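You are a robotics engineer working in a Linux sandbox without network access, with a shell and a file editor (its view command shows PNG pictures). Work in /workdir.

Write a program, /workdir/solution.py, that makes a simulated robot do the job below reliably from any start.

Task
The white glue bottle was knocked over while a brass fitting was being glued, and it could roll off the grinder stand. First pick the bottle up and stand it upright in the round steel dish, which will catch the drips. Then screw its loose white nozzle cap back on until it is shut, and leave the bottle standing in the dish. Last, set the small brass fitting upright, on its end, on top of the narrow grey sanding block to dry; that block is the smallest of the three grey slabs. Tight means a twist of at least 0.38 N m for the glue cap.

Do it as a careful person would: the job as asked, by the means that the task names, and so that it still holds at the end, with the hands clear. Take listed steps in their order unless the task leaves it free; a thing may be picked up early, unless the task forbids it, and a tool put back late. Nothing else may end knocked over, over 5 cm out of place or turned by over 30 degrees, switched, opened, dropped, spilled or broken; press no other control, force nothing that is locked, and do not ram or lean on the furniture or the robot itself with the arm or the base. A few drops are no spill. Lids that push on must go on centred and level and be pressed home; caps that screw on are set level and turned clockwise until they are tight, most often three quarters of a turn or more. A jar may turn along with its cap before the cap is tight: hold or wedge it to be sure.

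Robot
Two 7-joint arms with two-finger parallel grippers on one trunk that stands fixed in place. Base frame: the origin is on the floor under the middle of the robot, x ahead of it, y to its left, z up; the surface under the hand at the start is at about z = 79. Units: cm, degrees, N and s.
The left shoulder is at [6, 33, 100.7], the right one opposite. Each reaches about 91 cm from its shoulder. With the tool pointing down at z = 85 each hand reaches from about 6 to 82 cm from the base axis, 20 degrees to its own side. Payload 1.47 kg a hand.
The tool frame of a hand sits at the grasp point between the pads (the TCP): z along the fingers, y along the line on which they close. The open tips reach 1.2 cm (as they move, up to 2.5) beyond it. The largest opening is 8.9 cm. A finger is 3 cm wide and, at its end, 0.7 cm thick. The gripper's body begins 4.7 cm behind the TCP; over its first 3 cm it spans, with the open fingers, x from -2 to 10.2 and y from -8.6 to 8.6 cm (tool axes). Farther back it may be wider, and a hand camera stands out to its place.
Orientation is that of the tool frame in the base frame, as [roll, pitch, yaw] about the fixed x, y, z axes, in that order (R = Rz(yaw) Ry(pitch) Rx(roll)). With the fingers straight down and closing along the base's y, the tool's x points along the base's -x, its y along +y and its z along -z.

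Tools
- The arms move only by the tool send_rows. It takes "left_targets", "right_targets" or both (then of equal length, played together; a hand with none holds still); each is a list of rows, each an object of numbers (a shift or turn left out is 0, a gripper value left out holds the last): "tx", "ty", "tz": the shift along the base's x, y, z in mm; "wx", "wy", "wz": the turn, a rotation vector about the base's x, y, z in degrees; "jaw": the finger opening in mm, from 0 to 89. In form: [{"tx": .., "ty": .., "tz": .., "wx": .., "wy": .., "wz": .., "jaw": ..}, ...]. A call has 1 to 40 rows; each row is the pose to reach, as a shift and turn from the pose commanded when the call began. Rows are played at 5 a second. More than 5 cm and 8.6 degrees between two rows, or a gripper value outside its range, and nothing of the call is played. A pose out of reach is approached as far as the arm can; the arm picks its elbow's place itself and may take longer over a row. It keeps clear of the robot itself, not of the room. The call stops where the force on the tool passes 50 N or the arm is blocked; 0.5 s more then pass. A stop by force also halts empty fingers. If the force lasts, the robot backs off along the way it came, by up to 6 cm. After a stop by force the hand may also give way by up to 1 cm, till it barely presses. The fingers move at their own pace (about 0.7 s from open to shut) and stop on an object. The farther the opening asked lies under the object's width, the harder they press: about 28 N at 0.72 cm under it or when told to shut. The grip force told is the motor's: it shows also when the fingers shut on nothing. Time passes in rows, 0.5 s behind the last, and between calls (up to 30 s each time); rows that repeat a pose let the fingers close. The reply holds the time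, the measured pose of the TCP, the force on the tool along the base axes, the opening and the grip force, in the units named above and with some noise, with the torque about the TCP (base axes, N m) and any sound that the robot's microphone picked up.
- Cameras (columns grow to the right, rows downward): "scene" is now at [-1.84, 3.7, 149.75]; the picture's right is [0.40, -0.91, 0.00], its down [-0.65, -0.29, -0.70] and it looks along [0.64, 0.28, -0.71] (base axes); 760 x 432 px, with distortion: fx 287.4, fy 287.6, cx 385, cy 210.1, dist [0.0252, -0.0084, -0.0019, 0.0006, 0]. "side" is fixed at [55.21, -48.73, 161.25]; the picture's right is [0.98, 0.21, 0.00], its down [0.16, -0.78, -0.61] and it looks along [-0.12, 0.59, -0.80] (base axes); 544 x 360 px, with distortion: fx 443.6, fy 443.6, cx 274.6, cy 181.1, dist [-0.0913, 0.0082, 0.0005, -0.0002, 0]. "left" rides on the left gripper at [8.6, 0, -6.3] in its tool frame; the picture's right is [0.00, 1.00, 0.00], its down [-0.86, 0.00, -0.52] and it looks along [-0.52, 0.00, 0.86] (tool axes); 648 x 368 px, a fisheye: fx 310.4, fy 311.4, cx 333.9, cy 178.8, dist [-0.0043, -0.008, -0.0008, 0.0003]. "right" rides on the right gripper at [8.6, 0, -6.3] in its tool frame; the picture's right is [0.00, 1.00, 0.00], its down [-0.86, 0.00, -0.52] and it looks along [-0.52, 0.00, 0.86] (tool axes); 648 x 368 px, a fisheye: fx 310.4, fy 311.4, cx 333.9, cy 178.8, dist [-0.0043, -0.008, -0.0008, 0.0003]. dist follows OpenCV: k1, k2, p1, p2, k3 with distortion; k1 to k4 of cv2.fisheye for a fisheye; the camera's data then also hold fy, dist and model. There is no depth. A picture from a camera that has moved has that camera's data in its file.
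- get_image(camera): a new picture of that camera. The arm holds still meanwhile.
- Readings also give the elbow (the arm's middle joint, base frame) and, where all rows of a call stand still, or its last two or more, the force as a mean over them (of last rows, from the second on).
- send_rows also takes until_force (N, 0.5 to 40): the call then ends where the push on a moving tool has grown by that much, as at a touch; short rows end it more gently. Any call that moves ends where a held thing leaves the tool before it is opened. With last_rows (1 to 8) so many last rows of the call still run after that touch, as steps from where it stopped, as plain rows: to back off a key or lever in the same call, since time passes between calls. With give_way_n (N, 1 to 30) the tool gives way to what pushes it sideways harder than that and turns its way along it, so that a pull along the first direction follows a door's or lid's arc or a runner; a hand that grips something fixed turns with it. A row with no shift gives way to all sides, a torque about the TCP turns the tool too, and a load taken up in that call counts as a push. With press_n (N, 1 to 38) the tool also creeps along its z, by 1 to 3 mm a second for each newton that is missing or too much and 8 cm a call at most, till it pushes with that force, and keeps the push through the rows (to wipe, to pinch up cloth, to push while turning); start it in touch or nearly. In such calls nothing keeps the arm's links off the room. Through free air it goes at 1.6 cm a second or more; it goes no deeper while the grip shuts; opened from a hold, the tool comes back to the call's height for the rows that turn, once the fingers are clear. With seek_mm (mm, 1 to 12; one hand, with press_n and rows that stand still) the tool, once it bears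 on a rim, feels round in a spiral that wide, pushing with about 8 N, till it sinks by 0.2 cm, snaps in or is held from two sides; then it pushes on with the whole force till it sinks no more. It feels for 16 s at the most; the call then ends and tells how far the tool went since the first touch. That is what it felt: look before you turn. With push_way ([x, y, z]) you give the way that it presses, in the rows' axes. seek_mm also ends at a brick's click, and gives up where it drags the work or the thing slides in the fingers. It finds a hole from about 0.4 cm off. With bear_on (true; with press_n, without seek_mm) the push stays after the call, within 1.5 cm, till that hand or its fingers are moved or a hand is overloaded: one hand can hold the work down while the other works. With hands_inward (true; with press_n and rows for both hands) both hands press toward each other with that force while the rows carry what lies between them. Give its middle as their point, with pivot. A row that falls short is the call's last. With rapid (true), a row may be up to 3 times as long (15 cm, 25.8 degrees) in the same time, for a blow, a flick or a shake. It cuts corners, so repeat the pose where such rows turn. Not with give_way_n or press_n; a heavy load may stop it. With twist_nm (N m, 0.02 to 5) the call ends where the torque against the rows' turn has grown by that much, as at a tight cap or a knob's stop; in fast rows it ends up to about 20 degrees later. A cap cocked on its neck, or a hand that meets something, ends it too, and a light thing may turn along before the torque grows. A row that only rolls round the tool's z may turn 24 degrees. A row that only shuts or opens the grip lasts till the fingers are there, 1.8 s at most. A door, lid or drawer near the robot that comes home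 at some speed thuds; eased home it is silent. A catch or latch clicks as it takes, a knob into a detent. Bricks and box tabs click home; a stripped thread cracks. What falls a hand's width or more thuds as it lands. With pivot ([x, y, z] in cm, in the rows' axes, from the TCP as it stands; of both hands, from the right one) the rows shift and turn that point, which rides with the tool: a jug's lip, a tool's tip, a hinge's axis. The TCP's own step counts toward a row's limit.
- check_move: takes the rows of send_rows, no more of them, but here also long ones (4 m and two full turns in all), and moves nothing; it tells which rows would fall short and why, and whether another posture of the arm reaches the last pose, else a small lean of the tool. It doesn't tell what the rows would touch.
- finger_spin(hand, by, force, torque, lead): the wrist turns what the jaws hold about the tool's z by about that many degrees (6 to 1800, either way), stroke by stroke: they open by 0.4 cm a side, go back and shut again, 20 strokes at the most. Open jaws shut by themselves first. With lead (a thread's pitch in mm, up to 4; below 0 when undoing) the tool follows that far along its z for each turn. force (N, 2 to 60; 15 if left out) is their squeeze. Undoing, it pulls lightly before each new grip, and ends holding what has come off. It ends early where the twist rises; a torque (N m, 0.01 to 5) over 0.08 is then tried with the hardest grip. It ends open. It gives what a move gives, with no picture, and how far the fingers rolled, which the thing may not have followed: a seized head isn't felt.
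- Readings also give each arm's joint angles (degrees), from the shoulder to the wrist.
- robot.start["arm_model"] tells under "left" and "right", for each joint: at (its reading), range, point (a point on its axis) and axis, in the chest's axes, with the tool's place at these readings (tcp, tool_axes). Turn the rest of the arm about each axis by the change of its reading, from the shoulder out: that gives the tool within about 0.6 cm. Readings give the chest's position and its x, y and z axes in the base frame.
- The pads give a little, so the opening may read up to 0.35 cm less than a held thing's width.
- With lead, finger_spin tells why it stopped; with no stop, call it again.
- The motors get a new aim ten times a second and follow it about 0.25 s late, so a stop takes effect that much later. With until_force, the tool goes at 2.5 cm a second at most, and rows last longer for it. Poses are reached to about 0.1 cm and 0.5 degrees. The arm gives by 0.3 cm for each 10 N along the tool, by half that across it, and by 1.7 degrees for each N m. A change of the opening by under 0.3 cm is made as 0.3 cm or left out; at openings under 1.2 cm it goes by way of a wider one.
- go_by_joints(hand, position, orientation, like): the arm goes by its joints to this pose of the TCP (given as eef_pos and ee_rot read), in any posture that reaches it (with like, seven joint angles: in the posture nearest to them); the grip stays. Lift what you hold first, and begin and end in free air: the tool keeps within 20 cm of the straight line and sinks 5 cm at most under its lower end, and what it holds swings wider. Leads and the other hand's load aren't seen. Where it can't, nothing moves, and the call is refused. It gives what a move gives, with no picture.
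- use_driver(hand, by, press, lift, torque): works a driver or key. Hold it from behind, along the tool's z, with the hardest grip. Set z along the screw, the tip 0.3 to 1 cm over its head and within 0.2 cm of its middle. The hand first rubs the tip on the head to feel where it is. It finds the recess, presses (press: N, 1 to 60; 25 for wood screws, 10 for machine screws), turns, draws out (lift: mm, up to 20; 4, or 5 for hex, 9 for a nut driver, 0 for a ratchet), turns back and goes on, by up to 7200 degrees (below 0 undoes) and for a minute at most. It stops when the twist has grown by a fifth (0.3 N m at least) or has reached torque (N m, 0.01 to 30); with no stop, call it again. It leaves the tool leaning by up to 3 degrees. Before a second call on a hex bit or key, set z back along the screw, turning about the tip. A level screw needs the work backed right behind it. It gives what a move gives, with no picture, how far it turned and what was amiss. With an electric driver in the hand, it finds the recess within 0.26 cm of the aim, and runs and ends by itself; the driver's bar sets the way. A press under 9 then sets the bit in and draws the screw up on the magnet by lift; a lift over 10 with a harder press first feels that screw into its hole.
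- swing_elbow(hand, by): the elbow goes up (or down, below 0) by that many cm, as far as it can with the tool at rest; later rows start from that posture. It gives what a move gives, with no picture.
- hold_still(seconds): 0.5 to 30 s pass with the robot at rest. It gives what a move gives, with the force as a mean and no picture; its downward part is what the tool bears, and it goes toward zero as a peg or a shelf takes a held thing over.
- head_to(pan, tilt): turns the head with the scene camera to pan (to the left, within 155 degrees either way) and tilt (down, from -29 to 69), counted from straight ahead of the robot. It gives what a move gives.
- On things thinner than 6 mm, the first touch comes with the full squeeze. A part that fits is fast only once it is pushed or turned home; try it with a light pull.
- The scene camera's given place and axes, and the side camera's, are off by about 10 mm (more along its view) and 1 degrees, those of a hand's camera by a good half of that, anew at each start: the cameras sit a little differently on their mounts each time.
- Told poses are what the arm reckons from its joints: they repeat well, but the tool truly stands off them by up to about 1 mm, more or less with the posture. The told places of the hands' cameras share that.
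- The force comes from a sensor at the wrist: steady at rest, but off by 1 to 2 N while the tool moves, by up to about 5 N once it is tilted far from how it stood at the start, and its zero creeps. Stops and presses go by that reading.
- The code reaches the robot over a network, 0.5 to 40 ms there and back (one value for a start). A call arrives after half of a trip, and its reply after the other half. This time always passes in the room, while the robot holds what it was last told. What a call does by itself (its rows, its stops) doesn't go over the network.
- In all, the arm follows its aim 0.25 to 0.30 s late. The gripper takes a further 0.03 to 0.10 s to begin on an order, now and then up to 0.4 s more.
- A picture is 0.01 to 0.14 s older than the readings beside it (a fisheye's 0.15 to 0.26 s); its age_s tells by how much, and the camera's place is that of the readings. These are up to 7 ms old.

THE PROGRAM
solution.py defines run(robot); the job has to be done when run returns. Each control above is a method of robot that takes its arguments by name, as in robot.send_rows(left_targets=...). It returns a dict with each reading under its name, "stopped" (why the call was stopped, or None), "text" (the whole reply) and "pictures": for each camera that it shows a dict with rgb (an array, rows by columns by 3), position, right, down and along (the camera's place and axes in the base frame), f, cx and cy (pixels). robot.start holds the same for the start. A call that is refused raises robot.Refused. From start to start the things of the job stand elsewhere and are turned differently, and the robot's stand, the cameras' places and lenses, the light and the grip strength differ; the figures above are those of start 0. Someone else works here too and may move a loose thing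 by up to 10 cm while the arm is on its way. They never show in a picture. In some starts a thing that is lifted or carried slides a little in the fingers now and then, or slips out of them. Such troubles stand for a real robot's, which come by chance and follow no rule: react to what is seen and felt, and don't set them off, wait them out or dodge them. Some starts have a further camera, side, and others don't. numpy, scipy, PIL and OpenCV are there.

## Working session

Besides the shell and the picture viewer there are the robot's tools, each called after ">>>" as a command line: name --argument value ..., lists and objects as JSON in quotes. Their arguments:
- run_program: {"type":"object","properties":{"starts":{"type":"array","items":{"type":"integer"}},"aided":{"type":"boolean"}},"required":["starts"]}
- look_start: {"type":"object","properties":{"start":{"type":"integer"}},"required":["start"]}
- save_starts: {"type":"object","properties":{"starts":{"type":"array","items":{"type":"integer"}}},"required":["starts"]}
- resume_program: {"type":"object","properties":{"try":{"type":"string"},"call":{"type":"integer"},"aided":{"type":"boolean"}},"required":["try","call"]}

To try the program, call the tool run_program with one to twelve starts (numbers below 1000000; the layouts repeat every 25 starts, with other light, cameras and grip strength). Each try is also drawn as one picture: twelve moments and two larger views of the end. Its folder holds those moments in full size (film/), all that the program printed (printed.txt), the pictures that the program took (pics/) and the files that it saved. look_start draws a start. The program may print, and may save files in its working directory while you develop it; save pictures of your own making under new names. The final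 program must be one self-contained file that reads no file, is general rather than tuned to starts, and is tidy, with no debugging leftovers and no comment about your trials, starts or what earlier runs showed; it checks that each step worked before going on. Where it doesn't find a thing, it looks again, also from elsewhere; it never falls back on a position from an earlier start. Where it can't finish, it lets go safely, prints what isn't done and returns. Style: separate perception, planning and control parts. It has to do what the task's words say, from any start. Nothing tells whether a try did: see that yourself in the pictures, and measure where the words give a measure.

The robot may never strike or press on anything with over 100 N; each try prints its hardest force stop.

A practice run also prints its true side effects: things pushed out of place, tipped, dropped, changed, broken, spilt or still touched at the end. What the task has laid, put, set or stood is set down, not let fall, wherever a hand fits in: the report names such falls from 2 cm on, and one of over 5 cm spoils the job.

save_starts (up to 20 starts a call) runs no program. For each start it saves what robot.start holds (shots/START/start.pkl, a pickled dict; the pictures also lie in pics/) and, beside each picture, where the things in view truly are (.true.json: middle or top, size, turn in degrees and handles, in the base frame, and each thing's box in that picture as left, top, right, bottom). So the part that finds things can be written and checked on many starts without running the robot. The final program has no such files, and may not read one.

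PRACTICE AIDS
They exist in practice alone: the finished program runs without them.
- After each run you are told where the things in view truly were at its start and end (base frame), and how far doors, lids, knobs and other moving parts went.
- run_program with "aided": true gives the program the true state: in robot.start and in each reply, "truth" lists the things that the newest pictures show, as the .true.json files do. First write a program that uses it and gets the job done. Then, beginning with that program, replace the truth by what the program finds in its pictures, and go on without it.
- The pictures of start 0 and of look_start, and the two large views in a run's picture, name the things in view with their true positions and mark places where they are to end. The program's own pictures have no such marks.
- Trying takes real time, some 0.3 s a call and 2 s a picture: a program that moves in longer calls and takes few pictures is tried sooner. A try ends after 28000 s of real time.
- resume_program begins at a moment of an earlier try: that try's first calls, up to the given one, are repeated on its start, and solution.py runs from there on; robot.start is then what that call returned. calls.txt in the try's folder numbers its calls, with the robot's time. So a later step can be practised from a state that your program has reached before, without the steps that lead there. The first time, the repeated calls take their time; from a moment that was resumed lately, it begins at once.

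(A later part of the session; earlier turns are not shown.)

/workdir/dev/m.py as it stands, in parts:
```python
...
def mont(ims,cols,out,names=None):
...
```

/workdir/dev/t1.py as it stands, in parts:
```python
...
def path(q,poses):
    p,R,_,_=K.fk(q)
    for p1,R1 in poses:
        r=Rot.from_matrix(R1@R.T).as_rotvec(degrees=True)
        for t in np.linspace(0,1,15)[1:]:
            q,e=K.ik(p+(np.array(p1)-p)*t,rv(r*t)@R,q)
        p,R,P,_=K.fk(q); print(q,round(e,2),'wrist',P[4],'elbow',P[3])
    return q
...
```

```bash
cd /workdir && cat src/5_job.py
```

```text
# ======================================================================================
# The job: steps that each check their result, and what to do when one fails
# ======================================================================================

class Job:
    ATTEMPTS = 9
    TIGHT, TIGHT_ENOUGH = 0.50, 0.41   # N m: the twist aimed at, and the least that is accepted

    def __init__(self, robot):
        self.rig = Rig(robot)
        self.scene = Scene(self.rig.released)
        self.planner = Planner({hand: Arm(robot.start, hand) for hand in SIDE}, self.scene)
        self.mounts = {}
        self.taken_at = dict.fromkeys(SIDE)   # for a hand that carries something: its stance where it took it
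        self.cap_is_tight = False
        self.dish_home = None   # where the dish belongs, while it is slid aside

    # ---- getting about ----

    def note_held_things(self):
        for hand, grip in self.rig.grips.items():
            if grip:
                self.scene.poses[grip.thing] = self.rig.tool(hand) @ grip.pose

    def other_arm(self, hand):
        """The arm that `hand` has to keep clear of."""
        self.note_held_things()
        return self.planner.spheres(self.rig.stance(OTHER[hand]))

    def travel(self, goal):
        """Bring an arm into the planned stance if there is a clear way; tells whether there was."""
        hand, other_arm = goal.hand, self.other_arm(goal.hand)
        low_ways = LOW_WAYS if self.rig.stance(hand).load() in ((CAP,), (FITTING,)) else ()
        for margin, climb in (*low_ways, *itertools.product(MARGINS, [np.inf])):
            now = self.rig.stance(hand)
            there = replace(now, tool=goal.tool, joints=goal.joints)
            start, end = (self.planner.in_the_open(stance, other_arm, margin) for stance in (now, there))
            corners = self.planner.way(start, end.joints, other_arm, margin, climb)
            if corners is None:
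                continue
            hops = [self.planner.at_joints(now, joints)
                    for a, b in zip(corners, corners[1:]) for joints in between(a, b, 25.0)]
            if start is not now:
                self.rig.slide_to(hand, start.tool, step=1.5)
            if all(map(self.rig.take_posture, hops[:-1] + [end])):
                if end is not there:
                    self.rig.slide_to(hand, goal.tool, step=1.5)
                return True
        return False

    def travel_to_any(self, goals):
        for goal in itertools.islice(filter(None, goals), 4):
            if self.travel(goal):
                return goal
        raise NoWay("there is no clear way for the hand")

    def parks(self, hand):
        now = self.rig.stance(hand)
        return np.abs(now.joints - REST_JOINTS).max() < 10 or self.travel(self.planner.at_joints(now, REST_JOINTS))

    def make_room(self, hand):
        """Park the other hand unless it holds something; this one may have to get out of its way first."""
        other = OTHER[hand]
        if not (self.rig.grips[other] or self.parks(other) or self.parks(hand) and self.parks(other)):
            raise NoWay(f"there is no clear way back for the {other} hand")

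    # ---- looking ----

    def look(self, hand):
        picture = self.rig.picture(hand)
        mount = self.mounts.get(hand, np.zeros(6))
        return View(hand, picture, self.rig.tool(hand), self.rig.opening(hand), mount, self.other_arm(hand))

    def survey(self, shift):
        """Look over the bench with both hands, and find the things and the obstacles."""
        views = []
        for hand in SIDE:
            self.make_room(hand)
            self.rig.set_opening(hand, 0)
            tools = survey_poses(hand, shift)
            stances = [Stance(hand, tool, 0, None, self.planner.posture(hand, tool)) for tool in tools]
            own = [self.look(hand) for stance in stances if stance.joints is not None and self.travel(stance)]
            if len(own) < 4:
                raise NoWay(f"the {hand} hand can't get over the bench")
            if hand not in self.mounts:
                self.mounts[hand] = calibrate(own)
            views += own
        self.scene.survey(views)

    def need(self, *things):
        for thing in things:
            if thing not in self.scene.poses:
                raise Setback(f"the {thing.name} was not found")

    def seek(self, thing, hand, along_with=()):
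        """Look for the thing from several sides with this hand's camera; gives the view that showed it."""
        used = []
        for _ in range(3):
            lookouts = self.planner.lookouts(self.rig.stance(hand), (thing, *along_with), self.other_arm(hand), used)
            used.append(self.travel_to_any(lookouts))
            view = self.look(hand)
            if self.scene.find_again(thing, view):
                return view
        raise Setback(f"the {thing.name} is not seen near its last place")

    def check_place_of(self, thing, hand):
        if not self.scene.find_again(thing, self.look(hand)):
            self.seek(thing, hand)

    def measure_grip(self, hand, views):
        """See how the held thing sits in the fingers; it may have slid."""
        grip, tool = self.rig.grips[hand], self.rig.tool(hand)
        pose = best_of(fit_held(grip.thing, tool, grip.pose, views, self.scene.hider(grip.thing)), least=0.4)
        if pose:
            self.rig.grips[hand] = Grip(grip.thing, pose)

    # ---- taking and setting down ----

    def hover_before(self, grasps, tried):
        """Bring an open hand before the first of the planned grasps to which there is a way; gives that one.
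        Grasps that are like those `tried` in vain come last."""
        def times_tried(stance):
            return sum(old.hand == stance.hand and turn_between(old.tool, stance.tool) < 20 for old in tried)

        for _ in grasps[:4]:
            grasp = min(grasps, key=times_tried)
            self.make_room(grasp.hand)
            self.rig.set_opening(grasp.hand, grasp.opening)
            hover = self.planner.onward(grasp, drawn_back(grasp.tool))
            if hover and self.travel(hover):
                return grasp
            tried.append(grasp)
        raise NoGrip("there is no clear way to a grip")

    def take(self, thing, plan):
        """Grip the thing in a stance from `plan`. It is looked at from close by,
        and again between the open fingers, since someone may move it. A poor view from close by
        will do once the thing has been seen well from elsewhere. Gives the hand."""
        tried, seen_from_elsewhere = [], False
        for _ in range(5):
            planned_for, grasp = self.scene.poses[thing], self.hover_before(plan(), tried)
            hand, view = grasp.hand, self.look(grasp.hand)
            seen = self.scene.find_again(thing, view) or seen_from_elsewhere and self.scene.is_still_there(thing, view)
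            if not seen:
                self.seek(thing, hand)
                seen_from_elsewhere = True
            elif thing.is_near(planned_for, self.scene.poses[thing]):
                tool = moved_along(grasp.tool, thing, planned_for, self.scene.poses[thing])
                self.rig.slide_to(hand, drawn_back(tool))
                blocked = self.rig.follow(hand, straight(drawn_back(tool), tool, step=0.5), until_force=8)
                if not blocked and self.rig.is_at(hand, tool) and self.scene.is_still_there(thing, self.look(hand)):
                    self.rig.grip(hand, thing, self.scene.poses[thing])
                    return hand
                tried.append(grasp)
                self.rig.slide_to(hand, drawn_back(tool), step=1.0)
                self.check_place_of(thing, hand)
        raise Setback(f"the {thing.name} could not be gripped")

    def pick_up(self, thing, plan):
        hand = self.take(thing, plan)
        self.taken_at[hand] = self.rig.stance(hand)
        self.rig.slide_to(hand, lifted(self.rig.tool(hand), thing), step=0.6)
        return hand

    def let_go(self, hand):
        """Open the fingers and draw the hand out."""
        self.taken_at[hand] = None
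        self.note_held_things()
        self.rig.set_opening(hand, min(FULL_OPENING, self.rig.opening(hand) + 1.2))
        self.rig.follow(hand, straight(self.rig.tool(hand), drawn_back(self.rig.tool(hand)), step=1.0))

    def lower_onto(self, hand, goal):
        """Bring the held thing straight down to the goal until its support bears it."""
        self.rig.slide_to(hand, Pose([*goal.p[:2], self.rig.tool(hand).p[2]], goal.R))
        self.rig.slide_to(hand, goal.shifted(2 * Z), step=0.5, until_force=6)
        if not self.rig.lower_to_touch(hand, 4.0, force=3.5):
            raise Setback(f"the {self.rig.grips[hand].thing.name} met nothing to stand on")

    def set_down(self, hand, support, places, rise, inspect):
        """Set the held thing on the support. `places` lists the places on it; `inspect` takes a last
        look at support and grip while the thing hangs `rise` over its place."""
        thing = self.rig.grips[hand].thing
        for _ in range(4):
            self.make_room(hand)
            placings = self.planner.placings(hand, self.rig.grips[hand], places(self.scene), support)
            above = (self.planner.onward(stance, stance.tool.shifted(rise * Z)) for _, stance in placings)
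            planned = self.travel_to_any(above).tool.shifted(-rise * Z)
            place, origin = planned @ self.rig.grips[hand].pose, places(self.scene)[0][0].p
            inspect()
            grip = self.rig.grips[hand]
            place = set_at(planned @ grip.pose, place.p + places(self.scene)[0][0].p - origin, place.axis)
            goal = grip.tool_for(place)
            stayed = length(self.rig.tool(hand).p - planned.p - rise * Z) < 1
            if stayed and length(goal.p - planned.p) < 1.2 and turn_between(planned, goal) < 6:
                self.lower_onto(hand, goal)
                self.let_go(hand)
                self.scene.poses[thing] = place
                return
        raise Setback(f"the {thing.name} could not be lined up with its place")

    # ---- getting at a small part that lies awkwardly ----

    def pick_up_part(self, thing, plan):
        """Pick up the cap or the fitting; it is rearranged first if `plan` has no grip for it as it lies."""
        for _ in range(4):
            with suppress(NoGrip):
                return self.pick_up(thing, plan)
            self.rearrange(thing)
        raise Setback(f"the {thing.name} does not come to lie as it should")

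    def rearrange(self, thing):
        """Stand the part on a roomy spot of the table or, if it is hemmed in, bring it there as it lies.
        A cap that is set down on the edge of its skirt settles upright."""
        upright = places_on(thing, table_spots(self.scene, thing), (0, 24) if thing is CAP else (0,))
        with suppress(NoGrip):
            return self.move_on_table(thing, upright, grasp_choices)
        for slack in SLACKS:
            with suppress(NoGrip):
                return self.move_on_table(thing, self.planner.handy_places(thing), rough_grasp_choices, slack)
            if not slack and self.dish_home is None:
                self.slide_dish_from(thing)
        raise Setback(f"there is no room to grip the {thing.name}")

    def move_on_table(self, thing, places, choices, slack=0.0):
        planner = Planner(self.planner.arms, self.scene, slack)
        hand = self.pick_up(thing, lambda: planner.carries(thing, places, choices=choices))
        self.set_down(hand, None, lambda _: places, 4.0, lambda: self.measure_grip(hand, [self.look(hand)]))
        self.seek(thing, hand)

    def slide_dish_from(self, thing):
        """Slide the dish aside if that helps. The step that is under way then has to be planned anew."""
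        shift = self.planner.dish_shift(thing)
        if shift is not None:
            self.dish_home = self.scene.poses[DISH].p
            self.slide_dish(self.dish_home + shift)
            raise Setback(f"the dish was in the way of the {thing.name}, and has been slid aside")

    def slide_dish_back(self):
        self.slide_dish(self.dish_home)
        self.dish_home = None

    def slide_dish(self, spot):
        """Draw the dish along the table by the bottle, which is barely lifted and stays in it."""
        shift = (spot - self.scene.poses[DISH].p) * (X + Y)
        after = self.scene.poses_after_slide(shift)
        hand = self.take(BOTTLE, lambda: self.planner.slides(shift))
        start = self.rig.tool(hand)
        goal = start.shifted((spot - self.scene.poses[BOTTLE].p) * (X + Y))
        self.rig.slide_to(hand, start.shifted(0.5 * Z), step=0.2)
        self.rig.slide_to(hand, goal.shifted(0.5 * Z + DISH_PLAY * unit(shift)), step=0.3, until_force=6)
        self.lower_onto(hand, goal)
        self.let_go(hand)
        self.scene.poses = after
        self.check_bottle_in_dish(hand)
        if self.cap_is_tight:
            self.scene.poses[CAP] = self.scene.neck()
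        if length(self.scene.poses[DISH].p - spot) > 3.0:
            raise Setback("the dish did not go along with the bottle")

    # ---- first: the bottle into the dish ----

    def stand_bottle(self):
        self.need(BOTTLE, DISH)
        hand = self.pick_up(BOTTLE, lambda: self.planner.carries(BOTTLE, dish_places(self.scene), DISH))

        def inspect():
            self.rig.set_opening(OTHER[hand], FULL_OPENING)
            views = []
            with suppress(NoWay):
                views.append(self.seek(DISH, OTHER[hand], along_with=(BOTTLE,)))
            self.measure_grip(hand, views + [self.look(hand)])

        self.set_down(hand, DISH, dish_places, 5.0, inspect)
        self.check_bottle_in_dish(hand)

    def check_bottle_in_dish(self, hand):
        self.make_room(hand)
        self.seek(BOTTLE, hand, along_with=(DISH,))
        self.check_place_of(DISH, hand)
        if not self.scene.bottle_stands_in_dish():
            raise Setback("the glue bottle does not stand in the dish")

    # ---- second: the cap onto the bottle ----

    def aim_cap(self, hand, first):
        """Look at the held cap and the neck with the same camera; gives the tool pose that joins them."""
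        self.rig.slide_to(hand, first.shifted(LOOK_GAP * Z))
        view = self.look(hand)
        self.measure_grip(hand, [view])
        bottle = best_of([fit_outline(BOTTLE.shape, set_at(self.scene.poses[BOTTLE], self.scene.poses[BOTTLE].p),
                                      [view], (0.3, 0.3, 0.05, 0.3, 0.3, 0), self.scene.hider(BOTTLE))], least=0.3)
        neck = (bottle or self.scene.poses[BOTTLE])(BOTTLE.shape.height * Z)
        grip = self.rig.grips[hand]
        return grip.tool_for(set_at(first @ grip.pose, neck))

    def held_cap(self, hand):
        return self.rig.tool(hand) @ self.rig.grips[hand].pose

    def thread_holds(self, hand, free_force):
        """Pull lightly at the cap, step by step. If it holds, the hand goes back; else the cap has come up with it."""
        for pull in range(1, 6):
            self.rig.slide_to(hand, self.rig.tool(hand).shifted(0.4 * Z), step=0.1)
            if self.rig.lift_force(hand) < free_force - 2.0:
                self.rig.slide_to(hand, self.rig.tool(hand).shifted((0.15 - 0.4 * pull) * Z), step=0.15)
                return True
        return False

    def start_thread(self, hand, first):
        """Set the cap on the neck and give it a first turn; if the thread doesn't take, try a little aside."""
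        offsets = [0.27 * heading(yaw) for yaw in (0, 180, 120, 300, 60, 240)]
        taken = self.taken_at[hand]
        for offset in [np.zeros(3), *offsets, *(1.8 * offset for offset in offsets)]:
            goal = self.aim_cap(hand, first).shifted(offset)
            self.rig.slide_to(hand, goal.shifted(1.3 * Z), step=1.0)
            free_force = self.rig.lift_force(hand)
            self.taken_at[hand] = None   # a cap that may hang in the thread must not be carried off
            if self.rig.lower_to_touch(hand, 2.2, force=5):
                self.rig.turn(hand, self.held_cap(hand).p, STROKE, step=8, press_n=5, twist_nm=0.25)
            if self.thread_holds(hand, free_force):
                return
            self.taken_at[hand] = taken
        raise Setback("the cap's thread did not take")

    def grip_cap_anew(self, hand, first):
        """Open, turn the wrist back and grip again, centred on the cap. Gives the torque reading at no load."""
        cap = set_at(self.held_cap(hand), [*self.held_cap(hand).p[:2], self.scene.neck().p[2] + 0.15])
        self.rig.set_opening(hand, opening_for(CAP, 1.0))
        self.rig.slide_to(hand, grasp_pose(CAP, cap, CAP_GRIP_HEIGHT, bearing(-first.R[:, 0]), 0))
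        no_load = self.rig.twist(hand)
        self.rig.grip(hand, CAP, cap)
        return no_load

    def screw_home(self, hand, first):
        """Run the cap down until it binds, then tighten it in small steps while reading the twist."""
        for _ in range(12):
            self.grip_cap_anew(hand, first)
            if self.rig.turn(hand, self.held_cap(hand).p, STROKE, step=6, twist_nm=0.18):
                break
        else:
            raise Setback("the cap turns without getting tight")
        no_load, greatest = self.grip_cap_anew(hand, first), 0.0
        for _ in range(int(STROKE / 2.5)):
            self.rig.turn(hand, self.held_cap(hand).p, 2.5, step=2.5)
            twist = self.rig.twist(hand) - no_load
            greatest = max(greatest, twist)
            if twist > self.TIGHT or greatest > max(self.TIGHT_ENOUGH, twist) + 0.05:   # or the fingers slip
                break
        print(f"cap tightened to {greatest:.2f} N m")
        if greatest < self.TIGHT_ENOUGH:
            raise Setback("the cap is not tight")

    def close_bottle(self):
        self.need(CAP)
        turning, holding = self.planner.screwing()
        turner, holder, planned_for = turning.hand, holding.hand, self.scene.poses[BOTTLE]

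        def as_planned(stance):
            if length(self.scene.poses[BOTTLE].p - planned_for.p) > 1.5:
                raise Setback("the glue bottle has moved")
            return [replace(stance, tool=moved_along(stance.tool, BOTTLE, planned_for, self.scene.poses[BOTTLE]))]

        threaded = False
        if self.scene.cap_is_on_neck():
            self.take(BOTTLE, lambda: as_planned(holding))
            self.take(CAP, lambda: as_planned(turning))
            threaded = self.thread_holds(turner, self.rig.lift_force(turner))
        else:
            self.pick_up_part(CAP, lambda: self.planner.cap_grasps(turning))
            self.travel_to_any([self.planner.onward(turning, turning.tool.shifted(LOOK_GAP * Z))])
            self.take(BOTTLE, lambda: as_planned(holding))
        if not threaded:
            self.start_thread(turner, turning.tool)
        self.screw_home(turner, turning.tool)
        self.let_go(turner)
        self.let_go(holder)
        for thing in (BOTTLE, CAP):
            self.check_place_of(thing, turner)
        self.cap_is_tight = self.scene.bottle_stands_in_dish() and self.scene.cap_is_on_neck()
        if not self.cap_is_tight:
            raise Setback("the shut bottle is not seen standing in the dish")

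    # ---- last: the fitting onto the block ----

    def stand_fitting(self):
        self.need(FITTING, BLOCK)
        hand = self.pick_up_part(FITTING, lambda: self.planner.carries(FITTING, block_places(self.scene)))

        def inspect():
            view = self.look(hand)
            self.measure_grip(hand, [view])
            if not self.scene.find_again(BLOCK, view):
                self.seek(BLOCK, hand)

        self.set_down(hand, BLOCK, block_places, 4.0, inspect)
        self.check_place_of(FITTING, hand)
        if not self.scene.fitting_stands_on_block():
            raise Setback("the brass fitting does not stand on the block")

    # ---- the whole ----

    def left_to_do(self):
        steps = ((self.scene.bottle_stands_in_dish(), "stand the glue bottle in the dish", self.stand_bottle),
                 (self.cap_is_tight, "screw the cap on", self.close_bottle),
                 (self.scene.fitting_stands_on_block(), "stand the brass fitting on the block", self.stand_fitting),
                 (self.dish_home is None, "slide the dish back", self.slide_dish_back))
        return [(name, step) for done, name, step in steps if not done]

    def put_down(self, hand):
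        """Set the held thing back where it was taken, or failing that on whatever is under it."""
        taken = self.taken_at[hand]
        with suppress(Setback):
            if taken:
                self.travel_to_any([self.planner.onward(taken, taken.tool.shifted(4 * Z))])
                return self.lower_onto(hand, taken.tool)
        if self.rig.grips[hand]:
            self.rig.lower_to_touch(hand, self.rig.tool(hand).p[2] - TABLE_Z, force=4)

    def withdraw(self):
        """Let go of everything safely and park both hands; one that carries something goes last."""
        for hand in sorted(SIDE, key=lambda each: (bool(self.taken_at[each]), self.rig.stance(each).load() != (CAP,))):
            try:
                if self.rig.grips[hand]:
                    self.put_down(hand)
                stance = self.rig.stance(hand)
                if stance.grip or self.planner.hand_clearance(stance, [stance.tool])[0] < 1.5:
                    self.let_go(hand)
                self.taken_at[hand] = None
                self.parks(hand)
            except Setback as setback:
                print(f"while drawing back: {setback}")
        with suppress(Setback):
            for hand in SIDE:
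                self.parks(hand)

    def run(self):
        for attempt in range(self.ATTEMPTS):
            try:
                if not attempt:
                    self.clear_the_bench()
                self.survey(shift=np.array([-1.5, 3.0 * (-1) ** attempt, 0]) * min(attempt, 1))
                while self.left_to_do():
                    name, step = self.left_to_do()[0]
                    step()
                    print(f"done: {name}")
            except (Setback, ValueError, cv2.error) as setback:   # the last two: pictures that show too little
                print(f"setback: {setback}")
            self.withdraw()
            if not self.left_to_do():
                return
        print("not done: " + "; ".join(name for name, _ in self.left_to_do()))

    def clear_the_bench(self):
        """Before anything is known, draw both hands up and toward the trunk."""
        for hand in SIDE:
            tool = self.rig.tool(hand)
            self.rig.slide_to(hand, Pose([min(tool.p[0], 33), tool.p[1], max(tool.p[2], 108)], tool.R))


def run(robot):
    Job(robot).run()
```

>>> run_program --starts '[713309,825342,937461,159233]'

```text
start 713309: the program ran to its end; ended at 345 s after 222 calls; force stops 0; side effects: none; picture: runs/057_start713309/film.png
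truly, at the start (base frame, cm): wood glue bottle middle [34.3, 15.1, 82.6], turned -90.0 degrees; steel parts dish middle [46.4, -4.3, 81.1], turned 87.0 degrees; brass fitting middle [45.0, 11.0, 80.6], turned -90.0 degrees; grey sanding block middle [68.2, 6.6, 84.0], turned -145.0 degrees; eye shield middle [57.0, -13.4, 106.1], turned to 0.0 degrees (shut 100.0, open 0.0); tool rest middle [48.6, -13.5, 88.0], slid to 0.0 (shut 0.0, open 2.2); tool rest clamp knob middle [47.7, -17.1, 87.1], turned to 180.0 degrees (shut 0.0, open 180.0); fittings box middle [55.2, 21.6, 89.0], turned -57.0 degrees; grinding wheel middle [59.2, -13.7, 89.7], turned to 0.0 degrees (shut 0.0, open 360.0); glue cap middle [35.0, -5.0, 81.1], turned -90.0 degrees; clear fittings pack middle [61.1, 21.1, 86.8], turned -57.0 degrees; concrete paver middle [52.4, 38.7, 81.5], turned -57.0 degrees; belt roller middle [32.9, -35.3, 87.9], turned to 0.0 degrees (shut 0.0, open 360.0); grinder switch middle [50.7, -24.5, 82.1], turned to -14.0 degrees (shut -14.0, open 14.0); grey lapping stone middle [58.5, 42.7, 85.5], turned -31.0 degrees
truly, at the end (base frame, cm): wood glue bottle middle [46.3, -4.7, 88.7], turned 142.0 degrees; steel parts dish middle [46.4, -4.3, 81.1], turned 87.0 degrees; brass fitting middle [68.1, 6.4, 87.6], turned -79.0 degrees; grey sanding block middle [68.1, 6.6, 84.0], turned -145.0 degrees; belt roller middle [32.9, -35.3, 87.9], turned to 0.0 degrees (shut 0.0, open 360.0); quench pot middle [37.0, -55.0, 83.5], turned -90.0 degrees; tool rest clamp knob middle [47.7, -17.1, 87.1], turned to 180.0 degrees (shut 0.0, open 180.0); eye shield middle [57.0, -13.4, 106.1], turned to 0.0 degrees (shut 100.0, open 0.0); glue cap middle [46.3, -4.7, 99.2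], turned 56.0 degrees; tool rest middle [48.6, -13.5, 88.0], slid to 0.0 (shut 0.0, open 2.2); concrete paver middle [52.4, 38.7, 81.5], turned -57.0 degrees; grinder switch middle [50.7, -24.5, 82.1], turned to -14.0 degrees (shut -14.0, open 14.0); fittings box middle [55.2, 21.6, 89.0], turned -57.0 degrees
truly, parts that move: eye shield turns from 100 (shut) to 0 (open) degrees: 0 at the start, 0 to 0 on the way, 0 at the end; tool rest slides from 0 (shut) to 22 (open) mm: 0 at the start, 0 to 0 on the way, 0 at the end; tool rest clamp knob turns from 0 (shut) to 180 (open) degrees: 180 at the start, 180 to 180 on the way, 180 at the end; grinding wheel turns from 0 (shut) to 360 (open) degrees: 0 at the start, 0 to 0 on the way, 0 at the end; belt roller turns from 0 (shut) to 360 (open) degrees: 0 at the start, 0 to 0 on the way, 0 at the end; grinder switch turns from -14 (shut) to 14 (open) degrees: -14 at the start, -14 to -14 on the way, -14 at the end
done: stand the glue bottle in the dish
cap tightened to 0.51 N m
done: screw the cap on
done: stand the brass fitting on the block

start 825342: the program ran to its end; ended at 340 s after 222 calls; force stops 0; side effects: none; picture: runs/057_start825342/film.png
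truly, at the start (base frame, cm): wood glue bottle middle [39.3, 10.1, 82.6], turned -90.0 degrees; steel parts dish middle [50.0, -5.7, 81.1], turned -11.0 degrees; brass fitting middle [50.0, 6.0, 80.6], turned -90.0 degrees; grey sanding block middle [73.2, 1.6, 84.0], turned -145.0 degrees; eye shield middle [62.0, -18.4, 106.1], turned to 0.0 degrees (shut 100.0, open 0.0); tool rest middle [53.6, -18.5, 88.0], slid to 0.0 (shut 0.0, open 2.2); glue cap middle [40.0, -10.0, 81.1], turned -90.0 degrees; tool rest clamp knob middle [52.7, -22.1, 87.1], turned to 180.0 degrees (shut 0.0, open 180.0); grinding wheel middle [64.2, -18.7, 89.7], turned to 0.0 degrees (shut 0.0, open 360.0); fittings box middle [60.2, 16.6, 89.0], turned -57.0 degrees; belt roller middle [37.9, -40.3, 87.9], turned to 0.0 degrees (shut 0.0, open 360.0); grinder switch middle [55.7, -29.5, 82.1], turned to -14.0 degrees (shut -14.0, open 14.0); clear fittings pack middle [66.1, 16.1, 86.8], turned -57.0 degrees; concrete paver middle [57.4, 33.7, 81.5], turned -57.0 degrees; grey lapping stone middle [63.5, 37.7, 85.5], turned -31.0 degrees
truly, at the end (base frame, cm): wood glue bottle middle [49.3, -5.5, 88.7], turned 129.0 degrees; steel parts dish middle [50.0, -5.7, 81.1], turned -11.0 degrees; brass fitting middle [70.4, -0.2, 87.6], turned -55.0 degrees; grey sanding block middle [73.2, 1.6, 84.0], turned -145.0 degrees; belt roller middle [37.9, -40.3, 87.9], turned to 0.0 degrees (shut 0.0, open 360.0); tool rest clamp knob middle [52.7, -22.1, 87.1], turned to 180.0 degrees (shut 0.0, open 180.0); quench pot middle [42.0, -60.0, 83.5], turned -90.0 degrees; tool rest middle [53.6, -18.5, 88.0], slid to 0.0 (shut 0.0, open 2.2); glue cap middle [49.3, -5.5, 99.2], turned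 10.0 degrees; eye shield middle [62.0, -18.4, 106.1], turned to 0.0 degrees (shut 100.0, open 0.0); rusty steel wedge middle [51.5, 64.0, 90.7], turned -12.0 degrees
truly, parts that move: eye shield turns from 100 (shut) to 0 (open) degrees: 0 at the start, 0 to 0 on the way, 0 at the end; tool rest slides from 0 (shut) to 22 (open) mm: 0 at the start, 0 to 0 on the way, 0 at the end; tool rest clamp knob turns from 0 (shut) to 180 (open) degrees: 180 at the start, 180 to 180 on the way, 180 at the end; grinding wheel turns from 0 (shut) to 360 (open) degrees: 0 at the start, 0 to 0 on the way, 0 at the end; belt roller turns from 0 (shut) to 360 (open) degrees: 0 at the start, 0 to 0 on the way, 0 at the end; grinder switch turns from -14 (shut) to 14 (open) degrees: -14 at the start, -14 to -14 on the way, -14 at the end
done: stand the glue bottle in the dish
cap tightened to 0.53 N m
done: screw the cap on
done: stand the brass fitting on the block

start 937461: the program ran to its end; ended at 364 s after 225 calls; force stops 0; side effects: none; picture: runs/057_start937461/film.png
truly, at the start (base frame, cm): wood glue bottle middle [44.3, 10.1, 82.6], turned -90.0 degrees; steel parts dish middle [56.8, -11.3, 81.1], turned -173.0 degrees; brass fitting middle [55.0, 6.0, 80.6], turned -90.0 degrees; grey sanding block middle [78.2, 1.6, 84.0], turned -145.0 degrees; fittings box middle [65.2, 16.6, 89.0], turned -57.0 degrees; glue cap middle [45.0, -10.0, 81.1], turned -90.0 degrees; eye shield middle [67.0, -18.4, 106.1], turned to 0.0 degrees (shut 100.0, open 0.0); tool rest middle [58.6, -18.5, 88.0], slid to 0.0 (shut 0.0, open 2.2); tool rest clamp knob middle [57.7, -22.1, 87.1], turned to 180.0 degrees (shut 0.0, open 180.0); concrete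 paver middle [62.4, 33.7, 81.5], turned -57.0 degrees; belt roller middle [42.9, -40.3, 87.9], turned to 0.0 degrees (shut 0.0, open 360.0); clear fittings pack middle [71.1, 16.1, 86.8], turned -57.0 degrees; grey lapping stone middle [68.5, 37.7, 85.5], turned -31.0 degrees; grinding wheel middle [69.2, -18.7, 89.7], turned to 0.0 degrees (shut 0.0, open 360.0); grinder switch middle [60.7, -29.5, 82.1], turned to -14.0 degrees (shut -14.0, open 14.0)
truly, at the end (base frame, cm): wood glue bottle middle [56.7, -10.7, 88.7], turned 153.0 degrees; steel parts dish middle [56.8, -11.3, 81.1], turned -173.0 degrees; brass fitting middle [78.2, 1.5, 87.6], turned -66.0 degrees; grey sanding block middle [78.2, 1.6, 84.0], turned -145.0 degrees; belt roller middle [42.9, -40.3, 87.9], turned to 0.0 degrees (shut 0.0, open 360.0); quench pot middle [47.0, -60.0, 83.5], turned -90.0 degrees
truly, parts that move: eye shield turns from 100 (shut) to 0 (open) degrees: 0 at the start, 0 to 0 on the way, 0 at the end; tool rest slides from 0 (shut) to 22 (open) mm: 0 at the start, 0 to 0 on the way, 0 at the end; tool rest clamp knob turns from 0 (shut) to 180 (open) degrees: 180 at the start, 180 to 180 on the way, 180 at the end; belt roller turns from 0 (shut) to 360 (open) degrees: 0 at the start, 0 to 0 on the way, 0 at the end; grinding wheel turns from 0 (shut) to 360 (open) degrees: 0 at the start, 0 to 0 on the way, 0 at the end; grinder switch turns from -14 (shut) to 14 (open) degrees: -14 at the start, -14 to -14 on the way, -14 at the end
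done: stand the glue bottle in the dish
cap tightened to 0.51 N m
done: screw the cap on
done: stand the brass fitting on the block

start 159233: the program ran to its end; ended at 323 s after 213 calls; force stops 0; side effects: none; picture: runs/057_start159233/film.png
truly, at the start (base frame, cm): wood glue bottle middle [34.3, 5.1, 82.6], turned -90.0 degrees; steel parts dish middle [44.8, -15.5, 81.1], turned -7.0 degrees; brass fitting middle [45.0, 1.0, 80.6], turned -90.0 degrees; grey sanding block middle [68.1, -3.4, 84.0], turned -145.0 degrees; eye shield middle [57.0, -23.4, 106.1], turned to 0.0 degrees (shut 100.0, open 0.0); tool rest middle [48.6, -23.5, 88.0], slid to 0.0 (shut 0.0, open 2.2); tool rest clamp knob middle [47.7, -27.1, 87.1], turned to 180.0 degrees (shut 0.0, open 180.0); grinding wheel middle [59.2, -23.7, 89.7], turned to 0.0 degrees (shut 0.0, open 360.0); fittings box middle [55.2, 11.6, 89.0], turned -57.0 degrees; belt roller middle [32.9, -45.3, 87.9], turned to 0.0 degrees (shut 0.0, open 360.0); glue cap middle [35.0, -15.0, 81.1], turned -90.0 degrees; grinder switch middle [50.7, -34.5, 82.1], turned to -14.0 degrees (shut -14.0, open 14.0); clear fittings pack middle [61.1, 11.1, 86.8], turned -57.0 degrees; concrete paver middle [52.4, 28.7, 81.5], turned -57.0 degrees; grey lapping stone middle [58.5, 32.7, 85.5], turned -31.0 degrees; orange rag middle [72.4, -15.2, 83.1], its own corners [[63.6, -10.3, 79.5], [62.3, -19.6, 79.2], [83.5, -23.3, 80.3], [82.2, -2.5, 81.0]], 49% lying open
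truly, at the end (base frame, cm): wood glue bottle middle [44.8, -15.6, 88.7], turned 116.0 degrees; steel parts dish middle [44.8, -15.5, 81.1], turned -7.0 degrees; brass fitting middle [67.8, -3.5, 87.6], turned -102.0 degrees; grey sanding block middle [68.2, -3.4, 84.0], turned -145.0 degrees; belt roller middle [32.9, -45.3, 87.9], turned to 0.0 degrees (shut 0.0, open 360.0); glue cap middle [44.8, -15.6, 99.2], turned 85.0 degrees; tool rest clamp knob middle [47.7, -27.1, 87.1], turned to 180.0 degrees (shut 0.0, open 180.0); eye shield middle [57.0, -23.4, 106.1], turned to 0.0 degrees (shut 100.0, open 0.0); tool rest middle [48.6, -23.5, 88.0], slid to 0.0 (shut 0.0, open 2.2); rusty steel wedge middle [46.5, 59.0, 90.7], turned -12.0 degrees; grinder switch middle [50.7, -34.5, 82.1], turned to -14.0 degrees (shut -14.0, open 14.0); quench pot middle [37.0, -65.0, 83.5], turned -90.0 degrees; concrete paver middle [52.4, 28.7, 81.5], turned -57.0 degrees; grey lapping stone middle [58.5, 32.7, 85.5], turned -31.0 degrees; grinding wheel middle [59.2, -23.7, 89.7], turned to 0.0 degrees (shut 0.0, open 360.0)
truly, parts that move: eye shield turns from 100 (shut) to 0 (open) degrees: 0 at the start, 0 to 0 on the way, 0 at the end; tool rest slides from 0 (shut) to 22 (open) mm: 0 at the start, 0 to 0 on the way, 0 at the end; tool rest clamp knob turns from 0 (shut) to 180 (open) degrees: 180 at the start, 180 to 180 on the way, 180 at the end; grinding wheel turns from 0 (shut) to 360 (open) degrees: 0 at the start, 0 to 0 on the way, 0 at the end; belt roller turns from 0 (shut) to 360 (open) degrees: 0 at the start, 0 to 0 on the way, 0 at the end; grinder switch turns from -14 (shut) to 14 (open) degrees: -14 at the start, -14 to -14 on the way, -14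 at the end
done: stand the glue bottle in the dish
cap tightened to 0.54 N m
done: screw the cap on
done: stand the brass fitting on the block
```

```bash
cd /workdir && ls -d runs/*937461 runs/*421170 runs/*132823 runs/*664711 runs/*633327 runs/*230104 runs/*679821; ls runs/057_start937461 runs/057_start937461/film; ls runs/057_start937461/pics | tail -12
```

```text
runs/031_start633327
runs/033_start633327
runs/036_start230104
runs/051_start230104
runs/051_start633327
runs/052_start421170
runs/053_start132823
runs/053_start664711
runs/053_start679821
runs/057_start937461
runs/057_start937461:
calls.txt
film
film.png
pics
printed.txt
solution.py

runs/057_start937461/film:
00_0s.png
01_18s.png
02_40s.png
03_58s.png
04_75s.png
05_123s.png
06_158s.png
07_187s.png
08_221s.png
09_261s.png
10_323s.png
11_364s.png
226_left.json
226_left.png
230_left.json
230_left.png
235_left.json
235_left.png
239_left.json
239_left.png
247_left.json
247_left.png
254_left.json
254_left.png
```

View /workdir/runs/057_start937461/film.png

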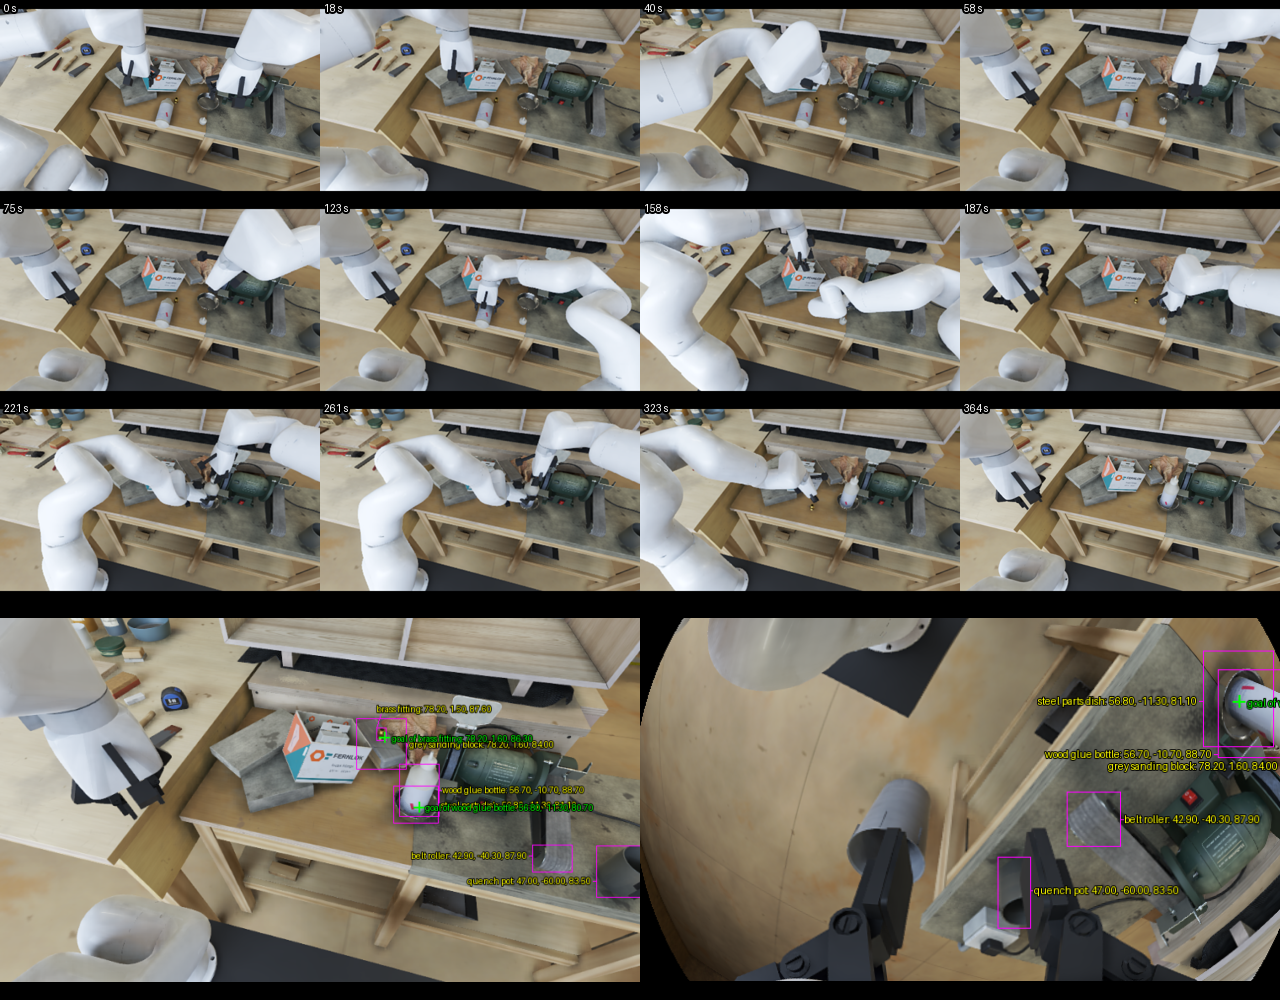

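```bash
cd /workdir && cat runs/057_start937461/calls.txt | cut -c1-110 | sed -n 150,200p; cat dev/m.py
```

```text
150 229.2 s send_rows
151 230.3 s hold_still
152 231.9 s send_rows
153 233.1 s hold_still
154 234.7 s send_rows
155 236.1 s send_rows
156 239.1 s send_rows
157 240.3 s send_rows
158 243.4 s send_rows
159 244.4 s send_rows
160 247.4 s send_rows
161 248.4 s send_rows
162 252.4 s send_rows
163 254.2 s send_rows
164 257.2 s send_rows
165 258.2 s send_rows
166 259.9 s send_rows
167 260.9 s send_rows
168 262.3 s send_rows
169 263.2 s send_rows
170 264.0 s send_rows
171 264.8 s send_rows
172 265.6 s send_rows
173 266.4 s send_rows
174 267.4 s send_rows
175 270.0 s send_rows
176 271.0 s send_rows
177 273.6 s send_rows
178 274.6 s hold_still
179 274.6 s get_image
180 275.8 s hold_still
181 275.8 s get_image
182 284.6 s go_by_joints
183 286.1 s go_by_joints
184 288.1 s go_by_joints
185 289.3 s send_rows
186 290.9 s go_by_joints
187 292.6 s go_by_joints
188 294.4 s go_by_joints
189 296.1 s go_by_joints
190 297.2 s hold_still
191 297.2 s get_image
192 298.1 s send_rows
193 302.7 s send_rows
194 303.7 s hold_still
195 303.7 s get_image
196 306.5 s send_rows
197 307.6 s hold_still
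198 307.6 s get_image
199 320.6 s go_by_joints
200 322.8 s go_by_joints
import sys,cv2,numpy as np,glob
def mont(ims,cols,out,names=None):
    H=max(i.shape[0] for i in ims);W=max(i.shape[1] for i in ims)
    rows=(len(ims)+cols-1)//cols
    M=np.zeros((rows*H,cols*W,3),np.uint8)
    for k,im in enumerate(ims):
        im=im.copy()
        if im.ndim==2: im=cv2.cvtColor(im,cv2.COLOR_GRAY2BGR)
        if names: cv2.putText(im,str(names[k]),(5,20),0,0.6,(0,255,255),2)
        M[k//cols*H:k//cols*H+im.shape[0],k%cols*W:k%cols*W+im.shape[1]]=im
    cv2.imwrite(out,M)
if __name__=='__main__':
    cols,scale,out=int(sys.argv[1]),float(sys.argv[2]),sys.argv[3]
    fs=sys.argv[4:]
    mont([cv2.resize(cv2.imread(f),None,fx=scale,fy=scale,interpolation=cv2.INTER_CUBIC if scale>1 else cv2.INTER_AREA) for f in fs],cols,out,[f.split('/')[-1][:-4] for f in fs])
```

```bash
cd /workdir && cat > dev/capcheck.py <<'EOF'
import sys,glob,json,cv2,numpy as np,os
sys.path.insert(0,'dev')
from m import mont
# for each run: the picture taken just after the cap was let go = the first picture after the longest gap in picture numbers
ims,names=[],[]
for r in sys.argv[1:]:
    fs=sorted(glob.glob(r+'/pics/*_left.png')+glob.glob(r+'/pics/*_right.png'),key=lambda f:int(os.path.basename(f).split('_')[0]))
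    n=[int(os.path.basename(f).split('_')[0]) for f in fs]
    k=int(np.argmax(np.diff(n)))+1
    ims.append(cv2.imread(fs[k])); names.append(r.split('start')[-1]+' '+os.path.basename(fs[k]))
mont(ims,2,'dev/o.png',names)
EOF
python3 dev/capcheck.py runs/057_start937461 runs/052_start421170 runs/053_start132823 runs/053_start664711 runs/051_start633327 runs/051_start230104
```

```text
(no output)
```

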